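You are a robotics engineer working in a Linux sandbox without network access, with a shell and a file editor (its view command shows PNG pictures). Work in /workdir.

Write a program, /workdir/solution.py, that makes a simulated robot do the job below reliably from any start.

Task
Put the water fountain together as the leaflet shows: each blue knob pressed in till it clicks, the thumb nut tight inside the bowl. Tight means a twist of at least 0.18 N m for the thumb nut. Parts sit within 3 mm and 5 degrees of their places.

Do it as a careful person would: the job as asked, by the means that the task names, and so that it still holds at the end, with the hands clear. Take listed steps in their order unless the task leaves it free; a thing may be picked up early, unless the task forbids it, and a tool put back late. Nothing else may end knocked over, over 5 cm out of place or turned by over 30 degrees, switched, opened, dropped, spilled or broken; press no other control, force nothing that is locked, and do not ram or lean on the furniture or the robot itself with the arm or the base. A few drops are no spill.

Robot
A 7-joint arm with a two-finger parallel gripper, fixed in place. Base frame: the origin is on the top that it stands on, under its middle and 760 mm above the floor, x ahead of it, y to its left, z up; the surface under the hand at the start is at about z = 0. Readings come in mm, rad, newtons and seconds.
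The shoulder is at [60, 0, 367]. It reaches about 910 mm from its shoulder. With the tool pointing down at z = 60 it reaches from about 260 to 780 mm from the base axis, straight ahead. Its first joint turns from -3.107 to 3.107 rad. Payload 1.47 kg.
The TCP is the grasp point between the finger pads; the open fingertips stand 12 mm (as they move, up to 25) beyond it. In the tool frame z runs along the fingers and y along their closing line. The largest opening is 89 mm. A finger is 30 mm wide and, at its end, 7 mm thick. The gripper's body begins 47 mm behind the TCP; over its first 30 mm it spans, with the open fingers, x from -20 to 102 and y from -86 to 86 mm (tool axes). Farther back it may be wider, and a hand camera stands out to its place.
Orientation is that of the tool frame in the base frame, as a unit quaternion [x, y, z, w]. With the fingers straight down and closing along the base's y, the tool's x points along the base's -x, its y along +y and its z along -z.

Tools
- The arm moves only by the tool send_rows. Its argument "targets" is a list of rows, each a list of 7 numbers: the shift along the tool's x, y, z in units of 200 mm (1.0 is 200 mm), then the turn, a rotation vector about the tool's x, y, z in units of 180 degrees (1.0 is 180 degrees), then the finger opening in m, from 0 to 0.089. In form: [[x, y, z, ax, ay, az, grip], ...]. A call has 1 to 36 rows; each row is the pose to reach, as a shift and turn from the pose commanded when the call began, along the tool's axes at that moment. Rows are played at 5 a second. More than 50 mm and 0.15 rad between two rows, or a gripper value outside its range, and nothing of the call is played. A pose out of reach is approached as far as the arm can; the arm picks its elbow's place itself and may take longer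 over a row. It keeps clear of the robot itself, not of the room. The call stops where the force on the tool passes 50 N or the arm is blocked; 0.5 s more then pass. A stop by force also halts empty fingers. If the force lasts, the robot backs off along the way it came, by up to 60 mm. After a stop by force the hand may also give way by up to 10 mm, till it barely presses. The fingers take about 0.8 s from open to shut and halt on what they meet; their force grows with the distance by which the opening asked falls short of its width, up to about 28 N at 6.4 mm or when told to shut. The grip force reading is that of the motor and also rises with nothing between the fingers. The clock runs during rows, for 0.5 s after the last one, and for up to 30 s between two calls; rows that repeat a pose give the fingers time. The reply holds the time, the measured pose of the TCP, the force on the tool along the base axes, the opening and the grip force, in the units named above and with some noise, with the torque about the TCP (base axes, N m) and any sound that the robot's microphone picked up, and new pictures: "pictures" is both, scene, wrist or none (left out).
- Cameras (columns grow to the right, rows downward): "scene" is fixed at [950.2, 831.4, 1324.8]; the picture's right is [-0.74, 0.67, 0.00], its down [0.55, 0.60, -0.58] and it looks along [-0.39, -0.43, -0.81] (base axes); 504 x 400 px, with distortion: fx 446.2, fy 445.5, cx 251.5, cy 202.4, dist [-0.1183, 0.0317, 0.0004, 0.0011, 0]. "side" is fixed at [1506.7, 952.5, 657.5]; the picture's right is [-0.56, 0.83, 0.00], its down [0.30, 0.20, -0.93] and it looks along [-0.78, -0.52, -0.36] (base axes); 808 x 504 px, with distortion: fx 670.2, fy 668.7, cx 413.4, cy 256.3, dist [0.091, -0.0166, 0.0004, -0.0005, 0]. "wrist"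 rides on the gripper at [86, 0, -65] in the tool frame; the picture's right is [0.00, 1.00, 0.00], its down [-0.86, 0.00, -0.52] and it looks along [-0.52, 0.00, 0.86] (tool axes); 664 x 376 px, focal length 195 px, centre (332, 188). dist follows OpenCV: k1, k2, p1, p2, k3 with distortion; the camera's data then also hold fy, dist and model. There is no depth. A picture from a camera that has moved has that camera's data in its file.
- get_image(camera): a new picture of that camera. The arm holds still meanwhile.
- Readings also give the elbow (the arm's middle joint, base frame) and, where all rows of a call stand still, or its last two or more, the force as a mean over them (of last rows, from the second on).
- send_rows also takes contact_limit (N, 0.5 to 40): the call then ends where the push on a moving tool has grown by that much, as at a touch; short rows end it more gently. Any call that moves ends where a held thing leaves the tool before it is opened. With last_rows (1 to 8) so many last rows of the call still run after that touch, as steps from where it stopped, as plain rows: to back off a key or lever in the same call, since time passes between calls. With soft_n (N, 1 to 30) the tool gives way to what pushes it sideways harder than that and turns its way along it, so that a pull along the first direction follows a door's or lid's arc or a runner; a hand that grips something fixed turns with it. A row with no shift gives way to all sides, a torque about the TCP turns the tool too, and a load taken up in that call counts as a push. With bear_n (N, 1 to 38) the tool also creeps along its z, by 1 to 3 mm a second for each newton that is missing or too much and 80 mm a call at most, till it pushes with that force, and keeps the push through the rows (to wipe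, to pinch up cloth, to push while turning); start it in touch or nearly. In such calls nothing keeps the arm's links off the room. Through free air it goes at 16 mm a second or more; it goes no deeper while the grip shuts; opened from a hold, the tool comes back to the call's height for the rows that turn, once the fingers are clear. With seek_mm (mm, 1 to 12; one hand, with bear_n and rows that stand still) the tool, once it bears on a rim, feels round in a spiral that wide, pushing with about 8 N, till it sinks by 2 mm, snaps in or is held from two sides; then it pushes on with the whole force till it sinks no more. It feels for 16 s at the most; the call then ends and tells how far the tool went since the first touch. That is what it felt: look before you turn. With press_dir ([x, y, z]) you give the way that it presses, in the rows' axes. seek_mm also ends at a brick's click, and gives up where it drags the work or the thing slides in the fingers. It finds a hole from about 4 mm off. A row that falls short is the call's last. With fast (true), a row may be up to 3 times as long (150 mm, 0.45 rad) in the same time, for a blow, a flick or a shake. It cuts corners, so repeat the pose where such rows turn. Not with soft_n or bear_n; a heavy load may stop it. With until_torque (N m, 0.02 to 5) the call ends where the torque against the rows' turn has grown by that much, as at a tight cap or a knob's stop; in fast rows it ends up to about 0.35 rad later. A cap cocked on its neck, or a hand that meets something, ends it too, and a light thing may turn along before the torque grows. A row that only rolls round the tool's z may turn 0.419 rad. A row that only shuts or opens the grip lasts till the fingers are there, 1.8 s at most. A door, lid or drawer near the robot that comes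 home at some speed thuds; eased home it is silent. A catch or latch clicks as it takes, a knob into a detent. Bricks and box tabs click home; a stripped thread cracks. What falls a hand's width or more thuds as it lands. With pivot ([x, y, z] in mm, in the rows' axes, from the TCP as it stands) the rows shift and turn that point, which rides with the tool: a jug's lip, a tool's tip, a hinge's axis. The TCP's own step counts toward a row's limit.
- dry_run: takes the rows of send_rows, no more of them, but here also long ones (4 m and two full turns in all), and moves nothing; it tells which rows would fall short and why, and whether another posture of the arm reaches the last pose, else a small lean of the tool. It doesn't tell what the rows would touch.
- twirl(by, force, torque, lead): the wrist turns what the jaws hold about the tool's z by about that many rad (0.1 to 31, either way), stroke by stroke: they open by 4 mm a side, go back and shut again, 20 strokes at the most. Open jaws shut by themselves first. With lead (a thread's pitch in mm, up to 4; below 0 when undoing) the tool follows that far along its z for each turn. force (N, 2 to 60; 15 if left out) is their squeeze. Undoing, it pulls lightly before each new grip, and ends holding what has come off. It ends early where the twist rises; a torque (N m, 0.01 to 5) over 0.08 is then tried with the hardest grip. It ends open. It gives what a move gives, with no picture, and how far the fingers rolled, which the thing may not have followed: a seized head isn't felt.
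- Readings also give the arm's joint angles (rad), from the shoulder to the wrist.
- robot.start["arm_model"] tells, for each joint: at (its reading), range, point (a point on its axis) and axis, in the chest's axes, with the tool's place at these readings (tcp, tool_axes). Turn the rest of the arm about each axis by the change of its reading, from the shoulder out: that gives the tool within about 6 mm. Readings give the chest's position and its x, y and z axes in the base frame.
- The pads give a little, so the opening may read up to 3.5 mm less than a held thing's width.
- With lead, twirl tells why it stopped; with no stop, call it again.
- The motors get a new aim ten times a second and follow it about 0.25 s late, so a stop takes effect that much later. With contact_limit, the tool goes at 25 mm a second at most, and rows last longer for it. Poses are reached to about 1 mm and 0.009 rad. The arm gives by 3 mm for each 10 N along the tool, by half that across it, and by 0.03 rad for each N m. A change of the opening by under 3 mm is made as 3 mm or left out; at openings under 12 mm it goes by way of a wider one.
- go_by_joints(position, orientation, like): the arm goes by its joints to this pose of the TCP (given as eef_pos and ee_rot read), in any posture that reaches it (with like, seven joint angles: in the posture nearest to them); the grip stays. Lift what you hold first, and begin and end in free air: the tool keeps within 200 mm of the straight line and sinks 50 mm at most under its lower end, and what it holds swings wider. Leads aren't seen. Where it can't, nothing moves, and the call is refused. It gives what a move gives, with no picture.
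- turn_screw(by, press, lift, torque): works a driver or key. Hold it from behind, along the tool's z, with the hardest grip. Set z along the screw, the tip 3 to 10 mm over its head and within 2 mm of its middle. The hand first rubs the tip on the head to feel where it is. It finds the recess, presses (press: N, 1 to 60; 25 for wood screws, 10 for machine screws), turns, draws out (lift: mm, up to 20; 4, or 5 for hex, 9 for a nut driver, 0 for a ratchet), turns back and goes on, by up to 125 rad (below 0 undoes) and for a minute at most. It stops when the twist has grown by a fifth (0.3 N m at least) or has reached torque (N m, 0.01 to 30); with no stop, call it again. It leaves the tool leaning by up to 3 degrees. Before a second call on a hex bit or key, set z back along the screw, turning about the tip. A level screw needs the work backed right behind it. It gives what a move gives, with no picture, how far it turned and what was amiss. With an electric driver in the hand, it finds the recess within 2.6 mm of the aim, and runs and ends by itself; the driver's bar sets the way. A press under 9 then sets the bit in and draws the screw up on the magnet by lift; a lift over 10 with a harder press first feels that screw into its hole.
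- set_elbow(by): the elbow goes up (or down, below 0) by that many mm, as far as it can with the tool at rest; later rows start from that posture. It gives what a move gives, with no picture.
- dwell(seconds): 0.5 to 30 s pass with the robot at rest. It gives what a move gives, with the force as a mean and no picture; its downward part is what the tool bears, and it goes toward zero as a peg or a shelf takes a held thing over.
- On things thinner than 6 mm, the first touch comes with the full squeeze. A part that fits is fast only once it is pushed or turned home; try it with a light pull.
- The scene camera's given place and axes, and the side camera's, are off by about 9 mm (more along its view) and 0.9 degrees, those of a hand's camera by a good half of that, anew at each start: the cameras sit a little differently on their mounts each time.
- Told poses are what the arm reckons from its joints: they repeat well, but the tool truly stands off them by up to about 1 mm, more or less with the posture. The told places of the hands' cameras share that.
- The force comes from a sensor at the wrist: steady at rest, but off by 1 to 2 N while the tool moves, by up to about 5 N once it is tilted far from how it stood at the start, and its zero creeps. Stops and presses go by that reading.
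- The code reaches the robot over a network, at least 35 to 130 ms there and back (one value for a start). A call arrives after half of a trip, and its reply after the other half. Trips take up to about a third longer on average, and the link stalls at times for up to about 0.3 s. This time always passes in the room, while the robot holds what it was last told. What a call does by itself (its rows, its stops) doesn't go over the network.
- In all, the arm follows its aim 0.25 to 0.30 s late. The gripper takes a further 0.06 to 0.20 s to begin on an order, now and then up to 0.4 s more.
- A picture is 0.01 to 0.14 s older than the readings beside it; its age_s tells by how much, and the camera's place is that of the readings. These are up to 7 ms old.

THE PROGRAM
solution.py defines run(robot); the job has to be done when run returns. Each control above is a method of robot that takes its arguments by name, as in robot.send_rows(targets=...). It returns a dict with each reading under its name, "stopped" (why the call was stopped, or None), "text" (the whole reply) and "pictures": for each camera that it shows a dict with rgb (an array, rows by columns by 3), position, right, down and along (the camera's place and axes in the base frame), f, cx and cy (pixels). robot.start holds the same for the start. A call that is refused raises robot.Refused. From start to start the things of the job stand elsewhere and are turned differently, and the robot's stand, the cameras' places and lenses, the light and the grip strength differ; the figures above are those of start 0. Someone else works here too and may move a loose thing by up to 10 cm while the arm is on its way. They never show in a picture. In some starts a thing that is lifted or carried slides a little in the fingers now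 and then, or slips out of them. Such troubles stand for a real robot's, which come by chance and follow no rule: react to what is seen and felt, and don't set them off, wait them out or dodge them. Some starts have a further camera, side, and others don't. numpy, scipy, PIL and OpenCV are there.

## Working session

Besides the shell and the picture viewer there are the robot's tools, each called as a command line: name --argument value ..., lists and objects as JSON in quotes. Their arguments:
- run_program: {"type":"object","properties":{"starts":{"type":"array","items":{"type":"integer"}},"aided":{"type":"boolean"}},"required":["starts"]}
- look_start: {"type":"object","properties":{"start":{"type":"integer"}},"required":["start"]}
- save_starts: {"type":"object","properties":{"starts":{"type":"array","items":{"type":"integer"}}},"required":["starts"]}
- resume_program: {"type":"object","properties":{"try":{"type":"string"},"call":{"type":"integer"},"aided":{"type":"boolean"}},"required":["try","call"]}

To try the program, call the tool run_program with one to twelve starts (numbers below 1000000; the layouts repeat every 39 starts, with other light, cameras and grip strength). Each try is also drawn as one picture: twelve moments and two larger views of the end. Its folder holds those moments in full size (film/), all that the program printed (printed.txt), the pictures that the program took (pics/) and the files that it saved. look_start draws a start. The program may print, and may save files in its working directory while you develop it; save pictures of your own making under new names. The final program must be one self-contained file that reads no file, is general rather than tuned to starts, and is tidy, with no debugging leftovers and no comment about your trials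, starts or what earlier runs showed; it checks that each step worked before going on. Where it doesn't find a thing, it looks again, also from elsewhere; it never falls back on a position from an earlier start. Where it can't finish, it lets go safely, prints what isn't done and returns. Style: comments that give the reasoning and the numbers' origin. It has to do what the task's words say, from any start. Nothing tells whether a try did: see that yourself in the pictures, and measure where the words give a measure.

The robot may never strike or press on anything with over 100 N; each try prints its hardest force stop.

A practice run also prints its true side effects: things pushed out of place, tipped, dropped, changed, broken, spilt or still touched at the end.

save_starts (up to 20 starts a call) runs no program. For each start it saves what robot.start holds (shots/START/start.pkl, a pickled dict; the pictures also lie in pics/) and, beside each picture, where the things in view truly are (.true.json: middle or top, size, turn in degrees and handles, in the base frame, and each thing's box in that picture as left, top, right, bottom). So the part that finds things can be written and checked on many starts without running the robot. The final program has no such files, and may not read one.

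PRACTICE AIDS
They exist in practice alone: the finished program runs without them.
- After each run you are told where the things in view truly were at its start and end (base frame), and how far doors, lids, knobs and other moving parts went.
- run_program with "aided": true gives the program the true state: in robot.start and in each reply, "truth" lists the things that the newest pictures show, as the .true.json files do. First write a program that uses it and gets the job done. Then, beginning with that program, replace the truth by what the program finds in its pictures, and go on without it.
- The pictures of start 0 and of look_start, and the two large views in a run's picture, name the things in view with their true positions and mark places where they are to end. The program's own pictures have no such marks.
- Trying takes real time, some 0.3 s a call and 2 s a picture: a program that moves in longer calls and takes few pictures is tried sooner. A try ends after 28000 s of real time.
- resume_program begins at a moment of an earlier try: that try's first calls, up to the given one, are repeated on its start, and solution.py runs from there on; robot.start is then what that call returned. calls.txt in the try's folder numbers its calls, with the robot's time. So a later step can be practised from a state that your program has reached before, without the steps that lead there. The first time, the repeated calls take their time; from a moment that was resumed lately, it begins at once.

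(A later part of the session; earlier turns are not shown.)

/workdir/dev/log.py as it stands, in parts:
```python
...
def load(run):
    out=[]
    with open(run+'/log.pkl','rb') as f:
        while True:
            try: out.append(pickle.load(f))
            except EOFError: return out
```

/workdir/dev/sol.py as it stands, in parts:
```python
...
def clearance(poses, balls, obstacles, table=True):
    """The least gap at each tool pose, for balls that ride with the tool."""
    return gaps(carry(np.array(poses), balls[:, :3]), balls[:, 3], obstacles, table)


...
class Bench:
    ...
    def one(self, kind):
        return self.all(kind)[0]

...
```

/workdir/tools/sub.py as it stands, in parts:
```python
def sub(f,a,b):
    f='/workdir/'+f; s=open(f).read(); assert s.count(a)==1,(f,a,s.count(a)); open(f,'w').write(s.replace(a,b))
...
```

```bash
cd /workdir && cat src/5_grasp.py src/6_bench.py src/7_job.py
```

```text
# --------------------------------------------------------------------------------- grasps

class Grasp:
    """How the hand takes a part: the part's pose in the tool frame, its width, the opening."""

    def __init__(self, pose, tips, yaw, width, tilt=0.0, play=7.0, penalty=0.0):
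        self.hold = inverse(pointing_down(tips, yaw, tilt) @ shift(0, 0, -fingertip(width))) @ pose
        self.width, self.opening, self.penalty = width, width + 2 * play, penalty

    def tool(self, pose):
        return pose @ inverse(self.hold)


def top_grasps(kind, pose):
    """Grasps from straight above, for a part that stands as it will sit."""
    place, yaws = pose[:3, 3], np.arange(0, 360, 15)
    if not upright(pose):
        return []
    if kind == "cross":                 # between the arms, which the fingers' edges line up
        return [Grasp(pose, place + 25 * UP, bearing(pose[:3, 0]) + yaw, 44) for yaw in yaws[3::6]]
    if kind == "bowl":                  # it is wider than the jaws open, so by its wall
        return [Grasp(pose, place + 62 * heading(yaw) + 55 * UP, yaw + side, 5, play=9)
                for yaw in yaws for side in (-90, 90)]
    height, width = {"knob": (17, 22.6), "washer": (1.8, 42), "nut": (29, 29),
                     "sieve": (12, 16), "lid": (46, 23)}[kind]
    return [Grasp(pose, place + height * UP, yaw, width, play=play, penalty=penalty)
            for yaw in yaws for play, penalty in ((7, 0), (3.5, 0.5))]


def leaning_grasps(kind, pose):
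    """Grasps of a lying knob or nut by its head, from which the wrist can bring it upright.

    The fingers lean towards the part's lower end, their lowest corner 2 mm over the table. On a
    knob their front corner stays 2 mm behind the collar's underside, clear of the socket. The nut
    is to be stood on the table, which the camera only clears with a lean of 44 degrees or more.
    """
    if upright(pose) or kind not in ("knob", "nut"):
        return []
    head = (pose @ shift(0, 0, 25 if kind == "knob" else 39))[:3, 3] * [1, 1, 0]
    yaw, grasps = bearing(-pose[:3, 2]), []
    width, best, tilts = (22.6, 28, (4, 12, 20, 28, 36)) if kind == "knob" else (29, 50, (44, 50, 56))
    for tilt, (play, penalty) in itertools.product(tilts, ((6, 0), (3, 0.5))):
        ahead = 11 - 15 * np.cos(np.radians(tilt)) if kind == "knob" else 6
        tips = head + ahead * heading(yaw) + (2 + 15 * np.sin(np.radians(tilt))) * UP
        grasps.append(Grasp(pose, tips, yaw, width, tilt, play, penalty + abs(tilt - best) / 40))
    return grasps


def freeing_grasps(kind, pose):
    """Grasps that only get a lying knob or nut out of a tight place: across it or end to end."""
    if upright(pose) or kind not in ("knob", "nut"):
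        return []
    (radius, low, high), yaw, grasps = ROUND[kind][-1], bearing(-pose[:3, 2]), []
    head, middle = ((pose @ shift(0, 0, z))[:3, 3] * [1, 1, 0] for z in ((low + high) / 2, high / 2))
    for side, aside, tilt, play in itertools.product((0, 180), (-9, -4, 0, 4, 9), (-30, -15, 0, 15, 30), (5, 2.5)):
        penalty = abs(aside) / 15 + abs(tilt) / 40 + (5 - play) / 5
        tips = (2.5 + 15 * np.sin(np.radians(abs(tilt)))) * UP
        for centre, way, width, worse in ((head, yaw + side, 2 * radius, 0), (middle, yaw + side + 90, high, 0.7)):
            grasps.append(Grasp(pose, centre + tips + aside * heading(way), way, width, tilt, play, penalty + worse))
    return grasps


def rate(model, poses, balls, obstacles, least=1.0):
    """How good each tool pose is, coming from above: clear of things and easy for the arm.

    -inf marks one that comes nearer to something than least, or that the arm cannot take.
    """
    poses = np.array(poses)
    gap = np.min([clearance(raised(poses, rise), balls, obstacles, table=False)
                  for rise in (0, 20, 45, 75, 105)], 0)
    body = balls[balls[:, 3] > 15]      # fingers may come near the table, the hand's body may not
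    usable = np.flatnonzero((gap >= least) & (clearance(poses, body, []) > 6))
    scores = np.full(len(poses), -np.inf)
    if len(usable):
        joints, cost = model.postures(poses[usable])
        lifts = model.solve(raised(poses[usable], 70), joints, 12)[1]
        cost[~lifts | (model.link_gaps(joints, obstacles) < 0)] = np.inf
        scores[usable] = -cost - 5 / (2 + np.minimum(gap[usable], 20))
    return scores


def rate_grasps(model, grasps, pose, obstacles):
    scores = np.zeros(len(grasps))
    for opening in {grasp.opening for grasp in grasps}:
        alike = [k for k, grasp in enumerate(grasps) if grasp.opening == opening]
        scores[alike] = rate(model, [grasps[k].tool(pose) for k in alike], hand(opening), obstacles)
    return scores - [grasp.penalty for grasp in grasps]


# ------------------------------------------------------------------ what is where on the table

# How many there are of each part, in an order that finds the most telling ones first.
STOCK = {"foot": 1, "lid": 1, "cross": 1, "bowl": 1, "sieve": 1, "washer": 1, "nut": 1, "knob": 4}
# Under this match a thing is taken not to be there. Small things blur, so they match less well.
LEAST_MATCH = {"foot": 0.25, "lid": 0.3, "cross": 0.25, "bowl": 0.22, "sieve": 0.35, "washer": 0.27,
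               "nut": 0.22, "knob": 0.12, "holder": 0.28, "leaflet": 0.2}
# Camera places and yaws that between them see all the table that the arm reaches.
SURVEY = [((330, 520, 430), 15), ((400, 230, 430), 0), ((400, -40, 430), 0), ((320, -330, 430), -15),
          ((640, -150, 290), -50), ((640, 300, 290), 50)]
# Before the first look, anything as tall as the foot or the leaflet may stand anywhere.
UNKNOWN = [box(np.eye(4), (-100, -700, 0), (800, 900, 165)), box(np.eye(4), (-100, 230, 0), (180, 900, 240))]
# Someone may have moved a loose part, so the hand travels over the tallest, the bowl.
LOOSE_LAYER = box(np.eye(4), (-100, -700, 0), (800, 900, 60))


class Thing:
    def __init__(self, kind, pose):
        self.kind, self.pose, self.seated = kind, pose, kind == "foot"


class Bench:
    """What is known of the things, and the looking that keeps it true."""

    def __init__(self, arm):
        self.arm, self.things = arm, []
        self.held, self.hold = None, None       # the part in the hand and its pose in the tool frame
        self.wood, self.mount = None, np.eye(4)

    def all(self, kind, seated=None):
        return [thing for thing in self.things if thing.kind == kind and seated in (None, thing.seated)]

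    def one(self, kind):
        return self.all(kind)[0]

    def obstacles(self, *but):
        return STAND + [solid for thing in self.things if thing not in (self.held, *but)
                        for solid in solids(thing.kind, thing.pose)]

    def balls(self):
        """The hand with what it holds."""
        if not self.held:
            return hand(self.arm.width)
        part = skin(self.held.kind)
        part[:, :3] = carry(self.hold, part[:, :3])
        return np.vstack([hand(self.arm.width), part])

    def go(self, goal):
        obstacles = self.obstacles() + ([LOOSE_LAYER] if self.all("foot") else UNKNOWN)
        if not self.arm.travel(goal, self.balls(), obstacles):
            raise Trouble(f"the arm did not get through: {self.arm.stopped}")

    def look(self):
        self.arm.send([np.eye(4)], pictures="wrist")
        picture = self.arm.reply["pictures"]["wrist"]
        if self.wood is None:
            self.wood = wood_colour(picture)
        if self.held:
            self.held.pose = self.arm.pose @ self.hold
        return View(picture, self.arm.pose, self.arm.width, self.wood, self.mount)

    def look_from(self, *poses):
        """A picture from the easiest of some tool poses."""
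        scores = rate(self.arm.model, poses, self.balls(), self.obstacles(), least=12)
        if not np.isfinite(scores.max()):
            raise Trouble("there is no room to look")
        self.go(poses[scores.argmax()])
        return self.look()

    def look_down(self, place, tilt=15.0):
        return self.look_from(*(looking_from(place, yaw, tilt) for yaw in range(0, 360, 15)))

    def uncluttered(self, views, *but):
        """The views without what the known things cover, but for some."""
        covers = [hull for thing in self.things if thing not in but for hull in hulls(thing.kind, thing.pose)]
        return [view.past(covers) for view in views]

    def identify(self, views):
        """Searches the views for the things whose places are not known."""
        for kind, count in STOCK.items():
            lacking = count - len(self.all(kind))
            for pose, score in search(kind, self.uncluttered(views), lacking + 3) if lacking else ():
                taken = [solid for thing in self.things if thing.kind in STOCK
                         for solid in solids(thing.kind, thing.pose)]
                free = gaps(mark_of(kind, pose)[None, None], np.zeros(1), taken, table=False)[0] > 0
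                if free and score > LEAST_MATCH[kind] and len(self.all(kind)) < count:
                    self.things.append(Thing(kind, pose))
        for kind in ("holder", "leaflet"):
            if not self.all(kind):
                pose, score = search_long(kind, self.uncluttered(views))
                if score > LEAST_MATCH[kind]:
                    self.things.append(Thing(kind, pose))

    def lacking(self):
        return [kind for kind, count in STOCK.items() if len(self.all(kind)) < count]

    def tour(self, aside):
        views = []
        for place, yaw in SURVEY:
            self.go(looking_from(np.add(place, aside), yaw))
            views.append(self.look())
        return views

    def first_survey(self):
        """Finds all things, how the camera sits on the hand, and the foot to a fraction of a mm."""
        views = self.tour((0, 0, 0))
        self.mount = calibrate(views)
        self.identify(views)
        if not self.all("foot"):
            self.survey()
        foot, close = self.one("foot"), []
        place = foot.pose[:3, 3]
        away = bearing(place[:2] - SHOULDER)
        for side in (-1, 1):
            for camera in ((0, 0, 250), 70 * heading(away + 60 * side) + 290 * UP):
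                close.append(self.look_from(*(looking_from(place + camera, away + side * yaw)
                                              for yaw in (60, 75, 90))))
        self.mount = calibrate(views + close)
        foot.pose = fit(LOOKS["foot"][:1], foot.pose, close, foot.pose, (6, 6, 0, 0, 0, 0))[0]
        foot.pose = shift(foot.pose[:3, 3]) @ turn("z", spigot_yaw(foot.pose[:3, 3], close[::2]))
        self.things = [foot]
        self.identify(views + close)
        if self.lacking():
            self.survey()

    def survey(self):
        """Looks over the table again, from other places each time, till all parts are found."""
        views = []
        for aside in ((0, 0, 0), (60, 110, 0), (-50, -110, 0)):
            views += self.tour(aside)
            self.things = [thing for thing in self.things if thing.seated or thing.kind == "leaflet"]
            self.identify(views)
            if not self.lacking():
                return
        raise Trouble(f"no {' and no '.join(self.lacking())} is to be seen")

    def refit(self, thing, views):
        """Measures a loose thing anew where it should be; False if it is not there."""
        views = self.uncluttered(views, thing)
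        if thing.kind == "holder":
            pose, score = fit(LOOKS["holder"], thing.pose, views, thing.pose, (5, 5, 0, 0, 0, 3))
        else:
            pose, score = best_rest(thing.kind, mark_of(thing.kind, thing.pose)[:2], views, thing.pose)
        if score > LEAST_MATCH[thing.kind]:
            thing.pose = pose
        return score > LEAST_MATCH[thing.kind]

    def watch(self, view, target):
        """Brings the target and the loose things beside it up to date from a picture.

        What is not where it was is searched for in the picture. A neighbour that is not found
        there is left in its old place, to be on the safe side.
        """
        gone = []
        for thing in self.things:
            if thing.seated or thing.kind == "leaflet":
                continue
            mark = mark_of(thing.kind, thing.pose)[None]
            plain = view.steepness(mark)[0] > 0.7 and self.uncluttered([view], thing)[0].shows(mark)[0]
            if (thing is target or plain) and not self.refit(thing, [view]):
                gone.append(thing)
        if gone:
            self.things = [thing for thing in self.things if thing not in gone]
            self.identify([view])
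            self.things += [thing for thing in gone if thing is not target
                            and len(self.all(thing.kind)) < STOCK.get(thing.kind, 1)]


# ------------------------------------------------------------------------------------ the job

# The leaflet's order. For each part: the height of its seat over the table, and how far over the
# seat it is clear of what it goes onto (the stud ends at 160, the bowl's rim at 220).
SEATS = {"cross": (99, 57), "knob": (125, 22), "washer": (137, 35), "bowl": (145, 27),
         "nut": (149.5, 85), "sieve": (204, 28), "lid": (216, 20)}
HOVER = 105.0           # the hand looks at a part from this far over the grasp


def touched(arm):
    return bool(arm.stopped)


class Job:
    def __init__(self, robot):
        self.robot, self.arm = robot, Arm(robot)
        self.bench = Bench(self.arm)

    # ---- taking and laying down

    def best_grasp(self, things, family, *ignored):
        best = (-np.inf, None, None)
        for thing in things:
            grasps = family(thing.kind, thing.pose)
            if grasps:
                scores = rate_grasps(self.arm.model, grasps, thing.pose, self.bench.obstacles(thing, *ignored))
                best = max(best, (scores.max(), thing, grasps[scores.argmax()]), key=lambda one: one[0])
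        return best[1:]

    def choose(self, kind):
        """The next thing to take, its grasp, and how to lay it down (None: it goes to its seat)."""
        things = self.bench.all(kind, seated=False)
        for family, rest in ((top_grasps, None), (leaning_grasps, np.eye(4) if kind == "nut" else None),
                             (freeing_grasps, RESTS[kind][0][0])):
            thing, grasp = self.best_grasp(things, family)
            if thing:
                return thing, grasp, rest
        # Each of them is hemmed in, so the nearest other part that opens a way is moved aside.
        others = [thing for thing in self.bench.things if thing.kind in SEATS and not thing.seated]
        for other in sorted(others, key=lambda other: min(apart(other.pose, thing.pose) for thing in things)):
            for family in (top_grasps, freeing_grasps):
                thing, grasp = self.best_grasp([other], family)
                if thing and any(self.best_grasp(things, way, other)[0] for way in (top_grasps, freeing_grasps)):
                    return thing, grasp, np.eye(4) if upright(thing.pose) else RESTS[thing.kind][0][0]
        raise Trouble(f"the fingers cannot get at the {kind}")

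    def still_good(self, thing, grasp, planned):
        if thing not in self.bench.things or apart(grasp.tool(thing.pose), planned) > 15:
            return False
        tool = grasp.tool(thing.pose)
        return (tool[:3, :3].T @ planned[:3, :3]).trace() > 2.9 and np.isfinite(
            rate(self.arm.model, [tool], hand(grasp.opening), self.bench.obstacles(thing), least=0)[0])

    def take(self, thing, grasp):
        """Takes a part and lifts it; False if a close look calls for another plan."""
        arm, bench, planned = self.arm, self.bench, grasp.tool(thing.pose)
        bench.go(raised(planned, HOVER))
        arm.jaws(grasp.opening)
        high = bench.look()
        bench.watch(high, thing)
        if not self.still_good(thing, grasp, planned):
            return False
        arm.line(raised(grasp.tool(thing.pose), HOVER))
        if not arm.line(raised(grasp.tool(thing.pose), 35), contact_limit=6):
            raise Trouble(f"the hand met something over the {thing.kind}")
        if not bench.refit(thing, [bench.look()]) or not self.still_good(thing, grasp, planned):
            arm.line(raised(arm.aim, HOVER - 35))
            return False
        tool = grasp.tool(thing.pose)
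        arm.line(raised(tool, 35))
        if not arm.line(tool, contact_limit=6) and apart(arm.pose, tool) > 2:
            raise Trouble(f"the fingers met something beside the {thing.kind}")
        arm.jaws(0)
        if abs(arm.width - grasp.width) > 3:
            raise Trouble(f"the fingers closed to {arm.width:.0f} mm on the {thing.kind}")
        bench.held, bench.hold = thing, grasp.hold
        self.grasp = grasp
        if not arm.line(raised(arm.aim, HOVER), speed=80):
            raise Trouble(f"the {thing.kind} did not come up: {arm.stopped}")
        return True

    def release(self, rise):
        arm, bench = self.arm, self.bench
        bench.held.pose, bench.held = arm.pose @ bench.hold, None
        arm.jaws(self.grasp.opening)
        arm.line(raised(arm.aim, rise), speed=80)

    def best_place(self, poses, obstacles, penalties=0.0):
        """Of some poses for the held part, the index of the one that suits the arm best."""
        tools = [pose @ inverse(self.bench.hold) for pose in poses]
        scores = rate(self.arm.model, tools, hand(self.grasp.opening), obstacles, least=0) - penalties
        return int(scores.argmax()) if np.isfinite(scores.max()) else None

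    def lay_down(self, rest):
        """Sets the held part down where it has the most room, with its lower end away from the arm."""
        arm, bench = self.arm, self.bench
        spots = np.array([(x, y, 20.0) for x in range(330, 640, 30) for y in range(-400, 640, 40)])
        room = np.minimum(gaps(spots[:, None], np.array([170.0]), bench.obstacles(), table=False), 0)
        merit = (room - 0.4 * np.abs(np.linalg.norm(spots[:, :2] - SHOULDER, axis=1) - 480)
                 - 0.05 * np.linalg.norm(spots - arm.pose[:3, 3], axis=1))
        for spot in spots[np.argsort(-merit)[:8], :2]:
            yaws = np.arange(-180, 180, 15)
            poses = [shift(spot, 0) @ turn("z", bearing(SHOULDER - spot) + yaw) @ rest for yaw in yaws]
            best = self.best_place(poses, bench.obstacles(), 0 if upright(rest) else (yaws / 60) ** 2)
            if best is not None:
                break
        else:
            raise Trouble(f"there is no room to lay the {bench.held.kind} down")
        thing, pose = bench.held, poses[best]
        bench.go(raised(pose @ inverse(bench.hold), HOVER))
        bench.look()
        arm.line(raised(pose @ inverse(bench.hold), 25), contact_limit=6)
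        arm.line(raised(pose @ inverse(bench.hold), -4), speed=10, contact_limit=3)
        self.release(HOVER)
        thing.pose = pose

    # ---- putting together

    def seats(self, kind):
        """The poses in which a part may sit, one for each way that it can be turned."""
        bench, height = self.bench, SEATS[kind][0]
        bases = [bench.one("foot").pose]
        if kind == "knob":
            cross = bench.one("cross").pose @ shift(0, 0, -SEATS["cross"][0])
            bases = [cross @ socket for socket in SOCKETS if all(
                apart(raised(cross @ socket, height), knob.pose) > 30 for knob in bench.all("knob", seated=True))]
        return [base @ shift(0, 0, height) @ turn("z", yaw) for base in bases
                for yaw in range(0, 360, 90 if kind == "cross" else 15)]

    def press(self, newtons, **options):
        """Bears straight down with a force."""
        self.arm.send([np.eye(4)] * 10, bear_n=newtons, press_dir=(-self.arm.pose[2, :3]).tolist(), **options)

    def excess(self, seat):
        """How far the held part still is over its seat."""
        return (self.arm.pose @ self.bench.hold)[2, 3] - seat[2, 3]

    def seat(self):
        arm, bench, thing = self.arm, self.bench, self.bench.held
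        kind, seats = thing.kind, self.seats(thing.kind)
        fountain = [] if kind == "knob" else [other for other in bench.things if other.seated]
        best = self.best_place([raised(seat, 3) for seat in seats], bench.obstacles(*fountain))
        if best is None:
            raise Trouble(f"the arm cannot bring the {kind} to its seat")
        seat, clear = seats[best], SEATS[kind][1]
        bench.go(raised(seat @ inverse(bench.hold), clear + 25))
        bench.look()
        arm.line(raised(seat @ inverse(bench.hold), clear))
        arm.sounds.clear()
        bench.look()
        arm.line(raised(seat @ inverse(bench.hold), -3), speed=15, contact_limit=4)
        arm.rest(pictures="wrist")
        print(kind, "touch", round(self.excess(seat), 1), arm.force)
        if kind == "knob":
            self.press(7)
            print(" bear", round(self.excess(seat), 1))
            if self.excess(seat) > 2.5:
                self.press(8, seek_mm=3)
                print(" seek", round(self.excess(seat), 1))
            for newtons in (10, 14, 18, 22, 26, 30, 34, 38, 0):
                if any("snap" in sound for sound in arm.sounds):
                    print(" snap before", newtons, round(self.excess(seat), 1))
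                    break
                if newtons:
                    self.press(newtons)
            else:
                raise Trouble("a knob did not click")
        elif kind == "nut":
            self.screw(seat)
        elif self.excess(seat) > 2.5:
            self.press(8, seek_mm=4)
            print(" seek", round(self.excess(seat), 1))
            bench.look()
        bench.look()
        self.release(clear + 25)
        thing.pose, thing.seated = seat, True
        side = bench.look()
        top = bench.look_down(bench.one("foot").pose[:3, 3] + (max(seat[2, 3] + ROUND[kind][-1][2], 160) + 150) * UP, 25)
        if kind in ("cross", "knob"):
            cross = bench.one("cross")
            cross.pose, score = fit(LOOKS["cross"], cross.pose, [top], cross.pose, (2, 2, 0, 0, 0, 5))

    def screw(self, seat):
        arm = self.arm
        self.press(5)
        print(" nut on stud", round(self.excess(seat), 1))
        for _ in range(8):
            arm.read(self.robot.twirl(by=12.56, force=20, torque=0.25, lead=1.25))
            arm.grip = arm.width
            print(" twirl", round(self.excess(seat), 1), arm.reply["fingers rolled"], arm.stopped, arm.width)
            if arm.stopped:
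                break
        arm.jaws(0)
        arm.rest()
        for _ in range(20):
            arm.send([turn("z", 1), turn("z", 2), turn("z", 3)] + [turn("z", 3)] * 3)
            twist = []
            for _ in range(3):
                arm.send([np.eye(4)])
                twist.append(arm.reply["moment"][2])
            print(" twist", np.round(twist, 2))
            if np.mean(twist) > 0.3:
                break

    def add(self, kind):
        """Puts one part of a kind onto the fountain."""
        for _ in range(10):
            if len(self.bench.all(kind)) < STOCK[kind]:
                self.bench.survey()
            thing, grasp, rest = self.choose(kind)
            if not self.take(thing, grasp):
                print("replan", kind)
                continue
            if rest is None:
                return self.seat()
            self.lay_down(rest)
        raise Trouble(f"the {kind} is not on")


def run(robot):
    job = Job(robot)
    try:
        job.bench.first_survey()
        for kind in SEATS:
            for _ in range(STOCK[kind]):
                job.add(kind)
        print("The fountain is put together.")
    except Trouble as trouble:
        print("Not done:", trouble)
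```

```bash
cd /workdir && cat tools/build.py dev/log.py tools/tr.py tools/ds.py tools/data.py tools/sub.py; ls runs dev tools; cat /tmp/t2.py /tmp/t4.py /tmp/t10.py
```

```text
"""build.py [final|dev|exp FILE]: joins src/*.py into dev/sol.py, and writes solution.py"""
import sys,glob
src=''.join(open(f).read() for f in sorted(glob.glob('/workdir/src/[0-9]_*.py'))).rstrip('\n')+'\n'
open('/workdir/dev/sol.py','w').write(src)
mode=sys.argv[1] if len(sys.argv)>1 else None
if mode=='final': open('/workdir/solution.py','w').write(src)
elif mode=='dev':
    open('/workdir/solution.py','w').write(src+'''
import sys; sys.path.insert(0,'/workdir/dev')
from log import Logged
_run=run
def run(robot): _run(Logged(robot))
''')
elif mode=='exp': open('/workdir/solution.py','w').write(src+"\nimport sys; sys.path.insert(0,'/workdir/dev')\nfrom log import Logged\n"+open(sys.argv[2]).read())
"""Logging wrapper (development only): keeps every call and reply, pictures as PNG bytes."""
import pickle, cv2, numpy as np, sys
def pack(d):
    d=dict(d); P={}
    for c,p in (d.get('pictures') or {}).items():
        if c!='wrist': continue
        p=dict(p); p['png']=cv2.imencode('.png',p.pop('rgb'))[1].tobytes(); P[c]=p
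    d['pictures']=P; return d
def unpack(d):
    d=dict(d); d['pictures']={c:{**p,'rgb':cv2.imdecode(np.frombuffer(p['png'],np.uint8),1)} for c,p in d.get('pictures',{}).items()}; return d
class Logged:
    def __init__(s,robot):
        s._r=robot; s.start=robot.start; s.Refused=robot.Refused; s.tag=''; s.n=0
        s._f=open('log.pkl','wb'); s._put('start',{},robot.start)
    def _put(s,name,kw,d):
        fr=sys._getframe(2); st=[]
        B=None
        while fr and fr.f_code.co_name!='run':
            st.append(fr.f_code.co_name); o=fr.f_locals.get('self'); fr=fr.f_back
            o=getattr(o,'bench',o)
            if type(o).__name__=='Bench': B=o
        state=B and dict(things=[(t.kind,t.pose.copy(),t.seated,t is B.held) for t in B.things],mount=B.mount,wood=B.wood,hold=B.hold)
        pickle.dump(dict(state=state,n=s.n,name=name,kw=kw,tag=s.tag,stack=st[::-1],reply=pack(d) if isinstance(d,dict) else d),s._f); s._f.flush()
    def __getattr__(s,name):
        def call(**kw):
            try: d=getattr(s._r,name)(**kw)
            except s._r.Refused as e:
                print('REFUSED',name,str(e)[:200]); s._put(name,kw,str(e)); raise
            s.n+=1; s._put(name,kw,d); s.last=d; return d
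        return call
def load(run):
    out=[]
    with open(run+'/log.pkl','rb') as f:
        while True:
            try: out.append(pickle.load(f))
            except EOFError: return out
"""tr.py RUN from to: one line per call"""
import sys; sys.path.insert(0,'/workdir/tools')
from ds import *
def extra(r): return ' | '.join(l for l in r['text'].split('\n') if l and not l.startswith(('t:','eef_pos','ee_rot','contact_force','moment','width','finger_force','joint angles','elbow','chest','mean force','picture','truth','joints allow')))
def errs(e,kinds=None):
    out=[]
    r=e['reply']
    for k,p,seated,held in e['state']['things']:
        if kinds and k not in kinds and not held: continue
        if held: p=toolpose(r)@e['state']['hold']
        c=(p@shift(0,0,{'knob':17,'nut':24.5,'cross':19,'foot':80,'washer':4,'bowl':37.5,'sieve':16,'lid':32.5,'holder':10,'leaflet':0}[k]))[:3,3]
        L=[t for t in r.get('truth') or [] if NAMES[t['name']]==k]
        if not L: continue
        t=min(L,key=lambda t:np.linalg.norm(t['centre']-c))
        d=np.array(t['centre'])-c
        if np.linalg.norm(d)>150: continue
        s=f"{'*' if held else ''}{k}{d.round(1)} t{t['tilt']:.0f}"
        if k in('cross','foot'): s+=f" y{(t['yaw']-bearing(p[:3,0])+45)%90-45:.1f}"
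        out.append(s)
    return ' '.join(out)
if __name__=='__main__':
    L=load(sys.argv[1]); a,b=int(sys.argv[2]),int(sys.argv[3]); kinds=sys.argv[4:] or ['foot']
    for e in L:
        if not a<=e['n']<=b: continue
        r=e['reply']
        if isinstance(r,str): print('REFUSED',r[:200]); continue
        o={k:v for k,v in e['kw'].items() if k not in('targets','position','orientation','like','press_dir','pictures')}
        print(e['n'],f"{r['t']:.0f}s",'.'.join(e['stack'][-3:]),o or '',np.array(r['eef_pos']).round(1),'F',np.array(r.get('mean force',r['contact_force'])).round(1),'w',r['width'],extra(r)[:230],errs(e,kinds) if r.get('pictures') and e['state'] else '')
import sys,time,os; sys.path.insert(0,'/workdir/tools')
os.system('python /workdir/tools/build.py')
from data import *
import pickle, sol
from sol import *
NAMES={'fountain foot':'foot','tap cross':'cross','cork washer':'washer','glass bowl':'bowl','ice sieve':'sieve','domed lid':'lid','tap knob':'knob','thumb nut':'nut','knob holder':'holder','leaflet':'leaflet'}
def toolpose(r):
    T=shift(r['eef_pos']); T[:3,:3]=Rotation.from_quat(r['ee_rot']).as_matrix(); return T
def views(run,mount=None):
    S=shots(run); wood=np.mean([wood_colour(e['reply']['pictures']['wrist']) for e in S[:4]],0); V=[]
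    if mount is None:
        try: mount=pickle.load(open(run+'/mount.pkl','rb'))
        except: mount=np.eye(4)
    for e in S:
        r=e['reply']; v=View(r['pictures']['wrist'],toolpose(r),r['width'],wood,mount); v.tag=NAMES.get(e['tag'],e['tag']); v.truth=r.get('truth'); v.rgb=r['pictures']['wrist']['rgb']; v.n=e['n']; v.stack=e['stack']; V.append(v)
    return V
def vec(M): return np.r_[M[:3,3],Rotation.from_matrix(M[:3,:3]).as_rotvec()*300]
RUNS=sorted(glob.glob('/workdir/runs/01[01]_*'))
def truepose(t):
    k=NAMES[t['name']]; c=np.array(t['centre'],float); y=t['yaw']
    if k=='knob':
        if t['tilt']<45: return shift(c[:2],c[2]-17)
        return shift(c[:2],11.3)@turn('z',y)@turn('y',-90)@shift(0,0,-17)
    if k=='nut':
        if t['tilt']<45: return shift(c[:2],c[2]-24.5)
        return shift(c)@turn('z',y+90)@turn('y',-t['tilt'])@shift(0,0,-24.5)
    if k=='leaflet': return shift(c[:2],0)@turn('z',y)@shift(0,-96.5,0)
    if k=='holder': return shift(c[:2],0)@turn('z',y+90)
    return shift(c[:2],max(0,c[2]-t['size'][2]/2-.5))@turn('z',y)
def nearest(v,kind):
    L=[t for t in v.truth if NAMES[t['name']]==kind]
    return truepose(min(L,key=lambda t:np.linalg.norm(np.array(t['centre'][:2])-v.camera[:2,3])))
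def overlay(v,pieces,pose,X,half,out=300):
    uv=v.project(np.array([X]))[0]; r=half*v.focal/((X-v.camera[:3,3])@v.camera[:3,2]); k=out/(2*r)
    M=np.array([[k,0,out/2-k*uv[0]],[0,k,out/2-k*uv[1]]])
    im=cv2.warpAffine(v.rgb[:,:,::-1],M,(out,out),flags=cv2.INTER_CUBIC); im=((im/255.)**.75*255).astype(np.uint8)
    for c,_,px,n in outline(pieces,pose,v):
        for p in px: cv2.circle(im,tuple(int(round(x)) for x in (M@np.r_[p,1])*16),14,{'grey':(0,255,0),'blue':(0,255,255),'brass':(255,0,255),'dark':(0,0,255)}.get(c,(255,255,0)),-1,cv2.LINE_AA,4)
    return im
def restore(run,n=-1):
    """a Job at call n of a run, without a robot"""
    L=[e for e in load(run) if isinstance(e['reply'],dict)]
    class R: start=L[0]['reply']
    e=L[-1] if n<0 else [e for e in L if e['n']==n][0]
    J=Job(R); J.arm.read(e['reply']); B=J.bench; st=e['state']; B.mount,B.wood,B.hold=st['mount'],st['wood'],st['hold']
    for k,p,s,h in st['things']:
        t=Thing(k,p); t.seated=s; B.things.append(t)
        if h: B.held=t
    return J
def jviews(run,lo=0,hi=9999,pred=None):
    V=[]; L=[e for e in load(run) if isinstance(e['reply'],dict)]; st=L[-1]['state']
    for e in L:
        if e['reply'].get('pictures') and e['name']!='start' and lo<=e['n']<=hi and (pred is None or pred(e)):
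            r=unpack(e['reply']); v=View(r['pictures']['wrist'],toolpose(r),r['width'],st['wood'],st['mount'])
            v.truth=r.get('truth'); v.rgb=r['pictures']['wrist']['rgb']; v.n=e['n']; v.stack=e['stack']; v.state=e['state']; v.held=[t[0] for t in e['state']['things'] if t[3]]; v.run=run; V.append(v)
    return V
MID={'knob':17,'nut':24.5,'cross':19,'foot':80,'washer':4,'bowl':37.5,'sieve':16,'lid':32.5,'holder':10,'leaflet':0}
def centre(k,p): return (p@shift(0,0,MID[k]))[:3,3]
def truth_near(v,k,p):
    L=[t for t in v.truth or [] if NAMES[t['name']]==k]
    return min(L,key=lambda t:np.linalg.norm(t['centre']-centre(k,p))) if L else None
import sys,glob,cv2,numpy as np
sys.path[:0]=['/workdir/dev','/workdir/tools']
from log import load,unpack
from mont import mont
np.set_printoptions(precision=2,suppress=True,linewidth=220)
def shots(run):
    out=[]
    for e in load(run):
        if isinstance(e['reply'],dict) and e['reply'].get('pictures') and e['name']!='start':
            e['reply']=unpack(e['reply']); out.append(e)
    return out
def label(im,t):
    im=np.ascontiguousarray(im); cv2.putText(im,str(t),(3,14),0,0.5,(0,255,255)); return im
if __name__=='__main__':
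    S=shots(sys.argv[1]); sel=[int(v) for v in sys.argv[4:]] or range(len(S))
    mont([label(S[i]['reply']['pictures']['wrist']['rgb'][:,:,::-1],f"{i} #{S[i]['n']} {S[i]['tag'] or '.'.join(S[i]['stack'][1:4])}") for i in sel],int(sys.argv[2]),k=float(sys.argv[3]))
def sub(f,a,b):
    f='/workdir/'+f; s=open(f).read(); assert s.count(a)==1,(f,a,s.count(a)); open(f,'w').write(s.replace(a,b))
def cut(f,a,z,b):
    """replace from a up to (not including) z"""
    f='/workdir/'+f; s=open(f).read(); i=s.index(a); j=s.index(z,i+1) if z else len(s); open(f,'w').write(s[:i]+b+s[j:])
dev:
__pycache__
base0.py
cal0.py
exp_survey.py
kin0.py
log.py
ref_mount.pkl
sol.py
worlds.pkl

runs:
003_start0
004_start13
005_start2
006_start2
007_start2
008_start2
009_start2
010_start44
010_start47
010_start66
011_start39
011_start40
011_start41
011_start42
011_start43
011_start45
011_start46
011_start48
011_start49
011_start50
011_start51
011_start52
012_start2
013_start2
014_start2
015_start12
015_start2
015_start5
015_start9

tools:
build.py
crop.py
data.py
ds.py
lay.py
mont.py
pr.py
prof.py
sub.py
tr.py
import sys; sys.path.insert(0,'/workdir/tools')
from ds import *
W=pickle.load(open('/workdir/dev/worlds.pkl','rb'))
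for s in range(39):
    M=Kinematics(pickle.load(open(f'/workdir/shots/{s}/start.pkl','rb')))
    w=[list(x) for x in W[s]]; foot=[p for k,p in w if k=='foot'][0]; out=[]
    def best(i,fam,skip=()):
        k,p=w[i]; G=fam(k,p)
        if not G: return -np.inf
        obs=STAND+[o for j,(kk,pp) in enumerate(w) if j!=i and j not in skip and pp is not None for o in solids(kk,pp)]
        return rate_grasps(M,G,p,obs).max()
    t=time.time()
    for kind,z in (('cross',99),('knob',125),('washer',137),('bowl',145),('nut',149),('sieve',204),('lid',216)):
        todo=[i for i,(k,p) in enumerate(w) if k==kind]; n=0
        while todo:
            for name,fam in (('T',top_grasps),('L',leaning_grasps),('F',freeing_grasps)):
                sc=[best(i,fam) for i in todo]
                if np.isfinite(max(sc)): break
            i=todo.pop(int(np.argmax(sc)))
            if not np.isfinite(max(sc)):
                why=[w[j][0] for j in range(len(w)) if j!=i and max(best(i,f,(j,)) for f in (top_grasps,freeing_grasps))>-np.inf]
                out.append(f'{kind}:NONE{w[i][1][:2,3].round()}{why}')
            elif name=='F' or max(sc)<-1.8: out.append(f'{kind}:{name}{max(sc):.1f}')
            w[i][1]=foot@(SOCKETS[n] if kind=='knob' else np.eye(4))@shift(0,0,z); n+=1
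    print(s,round(time.time()-t),*out)
import sys; sys.path.insert(0,'/workdir/tools')
from ds import *
ims=[]
for run in RUNS:
    V=views(run); S=[v for v in V if v.tag in('survey','foot','table')]; S=S[:4]+S[-3:]
    B=Bench(None); t=time.time(); B.identify(S)
    TT={}
    for v in S:
        for x in v.truth: TT[(x['name'],tuple(x['centre']))]=x
    out=[]
    for th in B.things:
        L=[truepose(x) for x in TT.values() if NAMES[x['name']]==th.kind]
        if not L: out.append(th.kind+'?'); continue
        d=min(np.linalg.norm(mark_of(th.kind,p)-mark_of(th.kind,th.pose)) for p in L)
        W=steepest(B.uncluttered(S,th),mark_of(th.kind,th.pose)) if th.kind!='leaflet' else S
        m=match(edges_of(LOOKS[th.kind],th.pose,W,th.pose),np.zeros((1,6)),.7)[0]
        out.append(f'{th.kind[:2]}{d:.0f}/{m*100:.0f}')
        if th.kind=='holder':
            v=W[0]; u=v.project(th.pose[None,:3,3])[0].astype(int); 
            ims.append(cv2.getRectSubPix((np.clip(v.levels['cork']*.5+.3,0,1)*255).astype(np.uint8),(160,80),tuple(map(float,u))))
            out.append(str([round(float(match(edges_of(LOOKS['holder'][:1],th.pose@shift(a,0,0),W,th.pose),np.zeros((1,6)),.7)[0]),2) for a in(-55,0,55)]))
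    print(run[-7:],round(time.time()-t,1),*out,B.lacking())
mont(ims,5,k=1.5)
import sys; sys.path.insert(0,'/workdir/tools')
from ds import *
ims=[]
for run in sorted(glob.glob('runs/01[45]_*')):
    V=jviews(run,0,999,lambda e:'seat' in e['stack'] and any(t[3] for t in e['state']['things']))
    for i,v in enumerate(V):
        k=v.held[0]; p=v.tool@v.state['hold']; t=truth_near(v,k,p)
        if 'rest' in v.stack or not(i+1<len(V) and 'rest' in V[i+1].stack): continue
        d=t['centre']-centre(k,p)
        fr=shift(centre(k,p)); fr[:3,:3]=v.tool[:3,:3]
        q=p
        for sp in ((8,.5,8,0,5,0),(3,.5,3,0,4,0)) if k=='knob' else ((1,1,10,2,2,0),(1,1,3,2,2,0)):
            q,m=fit(LOOKS[k],q,[v],fr,sp)
        R=v.tool[:3,:3]
        print(run[-7:],v.n,k,'true slide',(d@R).round(1),'t',t['tilt'],'fit',((centre(k,q)-centre(k,p))@R).round(1),'t',np.degrees(np.arccos(q[2,2])).round(1),round(float(m),2))
        ims.append(label(overlay(v,LOOKS[k],q,centre(k,q),{'knob':25,'washer':30}.get(k,110),280),f'{run[-2:]} {v.n}'))
mont(ims,6)
```

View /workdir/start0/pics/000_scene.png

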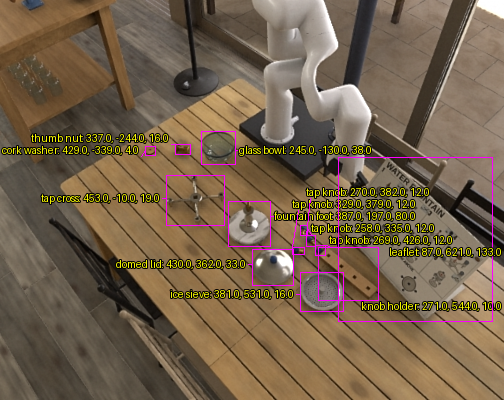

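```bash
cd /workdir && cat > /tmp/e.py <<'E'
import sys; sys.path.insert(0,'/workdir/tools')
from sub import *
sub('src/5_grasp.py','(29, 50, (44, 50, 56))','(29, 50, (47, 53, 59))')
sub('src/5_grasp.py','with a lean of 44 degrees or more','with a lean of 47 degrees or more')
sub('src/5_grasp.py','(clearance(poses, body, []) > 6)','(clearance(poses, body, []) > 4)')
sub('src/7_job.py','''        spots = np.array([(x, y, 20.0) for x in range(330, 640, 30) for y in range(-400, 640, 40)])
''','''        spots = bench.one("foot").pose[:3, 3] + [
            (x, y, 20) for x in range(-50, 240, 28) for y in range(-400, 401, 40)]
''')
E
python /tmp/e.py && python tools/build.py dev && python - <<'E'
import pickle,numpy as np
W=pickle.load(open('/workdir/dev/worlds.pkl','rb'))
for s in range(39):
    print(s,[(k,p[:2,3].round().astype(int).tolist()) for k,p in W[s] if k in('foot',)], end=' ')
E
```

```text
0 [('foot', [387, 197])] 1 [('foot', [292, 8])] 2 [('foot', [381, 150])] 3 [('foot', [329, 147])] 4 [('foot', [384, 98])] 5 [('foot', [372, 200])] 6 [('foot', [350, 140])] 7 [('foot', [350, -10])] 8 [('foot', [369, -2])] 9 [('foot', [372, 48])] 10 [('foot', [350, 90])] 11 [('foot', [380, 199])] 12 [('foot', [394, 103])] 13 [('foot', [400, 90])] 14 [('foot', [394, 103])] 15 [('foot', [361, 6])] 16 [('foot', [287, 42])] 17 [('foot', [400, 140])] 18 [('foot', [350, 140])] 19 [('foot', [400, 90])] 20 [('foot', [328, 104])] 21 [('foot', [393, 3])] 22 [('foot', [378, 100])] 23 [('foot', [386, 97])] 24 [('foot', [338, 58])] 25 [('foot', [344, 50])] 26 [('foot', [392, 197])] 27 [('foot', [391, 198])] 28 [('foot', [400, 90])] 29 [('foot', [400, 140])] 30 [('foot', [367, 104])] 31 [('foot', [321, 2])] 32 [('foot', [350, 140])] 33 [('foot', [400, 40])] 34 [('foot', [350, 40])] 35 [('foot',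 [398, 98])] 36 [('foot', [392, 98])] 37 [('foot', [350, 90])] 38 [('foot', [400, 140])] 
```

run_program --starts '[2,9]' --aided true

```text
start 2: the program ran to its end; ended at 699 s after 329 calls; force stops 0; side effects: none; picture: runs/016_start2/film.png
truly, at the start (base frame, mm): fountain foot middle [381.0, 150.0, 80.0], turned 94.0 degrees; tap cross middle [424.0, -53.0, 19.0], turned 151.0 degrees; cork washer middle [382.0, -336.0, 4.0], turned -137.0 degrees; glass bowl middle [245.0, -180.0, 38.0], turned 90.0 degrees; ice sieve middle [385.0, 475.0, 16.0], turned 90.0 degrees; domed lid middle [423.0, 323.0, 33.0], turned 94.0 degrees; tap knob middle [296.0, 346.0, 12.0], turned 47.0 degrees; tap knob middle [297.0, 298.0, 12.0], turned -175.0 degrees; tap knob middle [382.0, 591.0, 12.0], turned -15.0 degrees; tap knob middle [329.0, 579.0, 12.0], turned 14.0 degrees; thumb nut middle [232.0, -362.0, 16.0], turned 125.0 degrees
truly, at the end (base frame, mm): fountain foot middle [381.0, 150.0, 80.0], turned 94.0 degrees; tap cross middle [381.0, 150.0, 118.0], turned -176.0 degrees; cork washer middle [381.0, 150.0, 141.0], turned -79.0 degrees; glass bowl middle [380.0, 150.0, 182.0], turned -116.0 degrees; ice sieve middle [385.0, 475.0, 16.0], turned 90.0 degrees; domed lid middle [423.0, 323.0, 33.0], turned 94.0 degrees; tap knob middle [289.0, 144.0, 142.0], turned 93.0 degrees; tap knob middle [473.0, 156.0, 142.0], turned -42.0 degrees; tap knob middle [387.0, 58.0, 142.0], turned -17.0 degrees; tap knob middle [375.0, 242.0, 142.0], turned 33.0 degrees; thumb nut middle [381.0, 150.0, 174.0], turned -63.0 degrees
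cross touch -0.0 [-0.13  0.   -2.82]
knob touch 6.5 [ 0.    1.02 -0.26]
 bear -2.3
 snap before 18 -4.5
knob touch -1.2 [ 0.44 -0.13  1.34]
 bear -2.6
 snap before 18 -4.6
knob touch 6.2 [1.22 0.68 0.26]
 bear -2.4
 snap before 18 -4.3
knob touch 7.4 [3.2  0.   1.43]
 bear 5.7
 seek -1.3
 snap before 22 -4.5
washer touch -0.3 [-0.08  0.12  0.47]
bowl touch 0.0 [ 0.38 -0.54 -1.79]
nut touch 8.2 [-0.23 -0.04  0.32]
 nut on stud 8.1
 twirl 5.1 12.566 None 44.5
 twirl 2.1 12.566 None 44.5
 twirl -1.3 12.566 None 44.0
 twirl -1.4 0.017 the twist at the wrist rose to the torque asked for 44.0
 twist [0.23 0.34 0.03]
 twist [0.35 0.43 0.33]
Not done: there is no room to look

start 9: the program ran to its end; ended at 766 s after 329 calls; force stops 0; side effects: none; picture: runs/016_start9/film.png
truly, at the start (base frame, mm): fountain foot middle [372.0, 48.0, 80.0], turned 92.0 degrees; tap cross middle [390.0, -165.0, 19.0], turned 137.0 degrees; cork washer middle [473.0, -494.0, 4.0], turned 137.0 degrees; glass bowl middle [253.0, -256.0, 38.0], turned 84.0 degrees; ice sieve middle [385.0, 375.0, 16.0], turned 90.0 degrees; domed lid middle [430.0, 212.0, 33.0], turned 90.0 degrees; tap knob middle [311.0, 272.0, 12.0], turned 127.0 degrees; tap knob middle [269.0, 225.0, 12.0], turned 64.0 degrees; tap knob middle [260.0, 551.0, 12.0], turned 84.0 degrees; tap knob middle [319.0, 477.0, 12.0], turned 65.0 degrees; thumb nut middle [259.0, -410.0, 16.0], turned 124.0 degrees
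truly, at the end (base frame, mm): fountain foot middle [372.0, 47.0, 80.0], turned 92.0 degrees; tap cross middle [372.0, 47.0, 118.0], turned -178.0 degrees; cork washer middle [372.0, 47.0, 141.0], turned -176.0 degrees; glass bowl middle [372.0, 49.0, 182.0], turned -168.0 degrees; ice sieve middle [385.0, 375.0, 16.0], turned 90.0 degrees; domed lid middle [430.0, 212.0, 33.0], turned 90.0 degrees; tap knob middle [369.0, 139.0, 142.0], turned 32.0 degrees; tap knob middle [464.0, 50.0, 142.0], turned -43.0 degrees; tap knob middle [375.0, -45.0, 142.0], turned -58.0 degrees; tap knob middle [280.0, 44.0, 142.0], turned 92.0 degrees; thumb nut middle [372.0, 47.0, 174.0], turned -84.0 degrees
cross touch 16.8 [ 0.08  0.29 -3.18]
 seek 0.4
knob touch -0.7 [ 0.35 -0.13  1.  ]
 bear -2.1
 snap before 26 -5.5
knob touch -1.9 [0.04 1.14 2.39]
 bear -2.1
 snap before 26 -5.6
knob touch -1.2 [2.09 0.46 1.07]
 bear -2.5
 snap before 26 -6.1
knob touch -0.6 [0.   0.03 1.53]
 bear -1.5
 snap before 18 -3.4
washer touch 0.8 [ 0.21  0.6  -0.26]
bowl touch 0.5 [ 0.19 -0.11 -2.89]
nut touch 8.3 [ 0.49  0.5  -0.22]
 nut on stud 8.3
 twirl 6.9 12.566 None 44.5
 twirl 5.9 12.566 None 44.5
 twirl 3.6 8.727 None 44.5
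 twirl 2.8 3.752 the twist at the wrist rose to the torque asked for 44.5
 twist [0.23 0.45 0.41]
Not done: there is no room to look
```

```bash
cd /workdir && python tools/tr.py runs/016_start9 296 329 nut | cut -c1-330; python - <<'E'
import sys; sys.path.insert(0,'/workdir/tools')
from ds import *
import glob
seen=set()
for run in sorted(glob.glob('runs/01[3-6]_*')):
    for e in load(run):
        if 'seek_mm' in e['kw']:
            t=[l for l in e['reply']['text'].split('\n') if 'seek' in l or 'felt' in l or 'stopped' in l or 'sank' in l]
            print(run[-9:],[x[0] for x in e['state']['things'] if x[3]],t, e['reply']['stopped'])
L=load('runs/016_start9'); print(L[-2]['reply'].keys()); print(L[-5]['reply']['text'])
E
```

```text
296 503s release.line.send  [ 393.6 -357.6  156.2] F [ 0.4 -0.1 -0.4] w 40.8  
297 505s take.go.travel  [ 397.7 -359.1  145. ] F [ 0.1 -0.5  0. ] w 40.8  
298 506s take.go.travel  [ 377.6 -352.4  158.3] F [ 0.4  0.  -0.6] w 40.8  
299 507s take.jaws.send  [ 377.8 -352.6  158.5] F [ 0.5 -0.  -0.4] w 43.9  
300 508s take.look.send  [ 377.9 -352.6  158.5] F [ 0.5 -0.  -0.4] w 43.9  nut[ 0.6 -0.4  0.5] t0
301 509s take.line.send  [ 379.8 -353.   158.5] F [ 0.7 -0.1 -0.7] w 43.9  
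302 513s take.line.send {'contact_limit': 6} [ 379.2 -353.    88.7] F [ 0.4  0.4 -0.3] w 43.9  
303 514s take.look.send  [ 379.1 -353.    88.9] F [ 0.5  0.4 -0.3] w 43.9  nut[-0.6  0.2  0.5] t0
304 515s take.line.send  [ 379.1 -353.    88.8] F [ 0.4  0.3 -0.3] w 43.9  
305 517s take.line.send {'contact_limit': 6} [ 379.7 -353.6   53.7] F [ 0.2  0.2 -0.3] w 43.9  
306 518s take.jaws.send  [ 379.3 -353.1   54.1] F [ 0.   0.1 -0.2] w 29.9  
307 520s take.line.send  [ 379.  -352.9  158.3] F [ 0.1  0.4 -1.5] w 29.9  
308 522s seat.go.travel  [ 524.7 -163.9  237.6] F [ 0.2 -0.1 -1.5] w 29.6  
309 523s seat.go.travel  [371.9  47.8 313.3] F [ 0.1  0.2 -1.7] w 29.6  
310 524s seat.look.send  [372.3  47.4 313. ] F [ 0.2  0.1 -1.5] w 29.6  *nut[-0.2 -0.3 -0.8] t0
311 525s seat.line.send  [372.   47.2 287.7] F [ 0.   0.3 -1.3] w 29.6  
312 526s seat.look.send  [372.2  47.3 288.1] F [ 0.2  0.3 -1.2] w 29.6  *nut[-0.2 -0.3  0.1] t0
313 532s seat.line.send {'contact_limit': 4} [372.2  47.5 211.5] F [ 0.3  0.5 -0.2] w 29.6 stopped in row 28: the force on the tool changed by as much as was asked; the commanded pose now lies on the row's line, as far along as the tool got 
314 534s seat.rest.send  [372.2  47.5 211.5] F [ 0.5  0.5 -0.2] w 29.6  *nut[-0.2 -0.5 -0.3] t0
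315 536s screw.press.send {'bear_n': 5} [372.2  47.5 211.5] F [-1.3  0.2  3.5] w 29.6  
316 590s add.seat.screw {'by': 12.56, 'force': 20, 'torque': 0.25, 'lead': 1.25} [371.9  47.1 210.1] F [ 0.4 -0.4 -0.7] w 44.5 fingers rolled: 12.566 | strokes: 5 
317 647s add.seat.screw {'by': 12.56, 'force': 20, 'torque': 0.25, 'lead': 1.25} [372.   47.3 209.1] F [ 0.6  0.1 -0.6] w 44.5 fingers rolled: 12.566 | strokes: 5 
318 707s add.seat.screw {'by': 12.56, 'force': 20, 'torque': 0.25, 'lead': 1.25} [371.5  47.7 206.8] F [ 0.6  0.1 -0.5] w 44.5 fingers rolled: 8.727 | strokes: 6 
319 754s add.seat.screw {'by': 12.56, 'force': 20, 'torque': 0.25, 'lead': 1.25} [372.1  47.8 206. ] F [ 0.3  0.3 -0.8] w 44.5 fingers rolled: 3.752 | strokes: 5 | stopped: the twist at the wrist rose to the torque asked for 
320 756s screw.jaws.send  [372.1  47.8 206. ] F [ 0.3  0.2 -0.6] w 28.9  
321 757s screw.rest.send  [372.1  47.8 206. ] F [ 0.4  0.2 -0.6] w 28.9  
322 759s seat.screw.send  [372.4  48.1 206. ] F [ 1.   0.3 -0.5] w 29.1  
323 760s seat.screw.send  [372.4  48.1 206. ] F [ 1.2  0.6 -0.5] w 29.1  
324 760s seat.screw.send  [372.4  48.1 206. ] F [ 1.2  0.6 -0.4] w 29.1  
325 761s seat.screw.send  [372.4  48.1 206. ] F [ 1.1  0.6 -0.4] w 29.1  
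326 762s seat.look.send  [372.4  48.1 206. ] F [ 1.1  0.6 -0.4] w 29.1  *nut[-0.6 -1.2 -2.8] t0
327 763s release.jaws.send  [372.3  48.1 205.9] F [ 0.4  0.4 -0.5] w 43.2  
328 766s release.line.send  [371.9  48.  315.9] F [ 0.2  0.2 -0.5] w 43.2  
329 766s seat.look.send  [371.8  48.  316. ] F [ 0.3  0.3 -0.6] w 43.2  nut[-0.4 -0.4 -0. ] t0
13_start2 ['cross'] ['stopped in row 10: it sank and bears again, or is held from two sides; the commanded pose is now the measured one'] stopped in row 10: it sank and bears again, or is held from two sides; the commanded pose is now the measured one
13_start2 ['knob'] [] None
13_start2 ['knob'] [] None
13_start2 ['knob'] [] None
13_start2 ['knob'] [] None
13_start2 ['knob'] [] None
14_start2 ['cross'] ['stopped in row 10: it sank and bears again, or is held from two sides; the commanded pose is now the measured one'] stopped in row 10: it sank and bears again, or is held from two sides; the commanded pose is now the measured one
5_start12 ['cross'] ['stopped in row 10: it sank and bears again, or is held from two sides; the commanded pose is now the measured one'] stopped in row 10: it sank and bears again, or is held from two sides; the commanded pose is now the measured one
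15_start2 ['cross'] ['stopped in row 10: it sank and bears again, or is held from two sides; the commanded pose is now the measured one'] stopped in row 10: it sank and bears again, or is held from two sides; the commanded pose is now the measured one
15_start2 ['bowl'] [] None
15_start5 ['cross'] ['stopped in row 10: it sank and bears again, or is held from two sides; the commanded pose is now the measured one'] stopped in row 10: it sank and bears again, or is held from two sides; the commanded pose is now the measured one
15_start5 ['knob'] ['stopped in row 10: it sank and bears again, or is held from two sides; the commanded pose is now the measured one'] stopped in row 10: it sank and bears again, or is held from two sides; the commanded pose is now the measured one
15_start9 ['knob'] ['stopped in row 10: it sank and bears again, or is held from two sides; the commanded pose is now the measured one'] stopped in row 10: it sank and bears again, or is held from two sides; the commanded pose is now the measured one
15_start9 ['bowl'] [] None
16_start2 ['knob'] ['stopped in row 10: it sank and bears again, or is held from two sides; the commanded pose is now the measured one'] stopped in row 10: it sank and bears again, or is held from two sides; the commanded pose is now the measured one
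16_start9 ['cross'] ['stopped in row 10: it sank and bears again, or is held from two sides; the commanded pose is now the measured one'] stopped in row 10: it sank and bears again, or is held from two sides; the commanded pose is now the measured one
dict_keys(['stopped', 'text', 't', 'eef_pos', 'ee_rot', 'contact_force', 'moment', 'width', 'finger_force', 'joint angles', 'elbow', "joints allow a turn about the tool's z of", 'chest position', 'chest axes', 'truth', 'pictures'])
t: 761.2
eef_pos: [372.4, 48.1, 206.0]
ee_rot: [0.91, 0.415, 0.003, 0.0]
contact_force: [1.0, 0.8, -0.2]
mean force: [1.14, 0.64, -0.39]
moment: [-0.05, 0.05, 0.41]
width: 29.1
finger_force: 27.8
joint angles: [0.164, -0.325, -0.014, 2.756, -0.003, 0.705, -0.702]
elbow: [17.0, -8.0, 661.2]
joints allow a turn about the tool's z of: [4.538, -3.142]
chest position: [0.0, -0.1, 366.9]
chest axes: [[1.0, 0.0, 0.0], [0.0, 1.0, 0.0], [0.0, 0.0, 1.0]]
```

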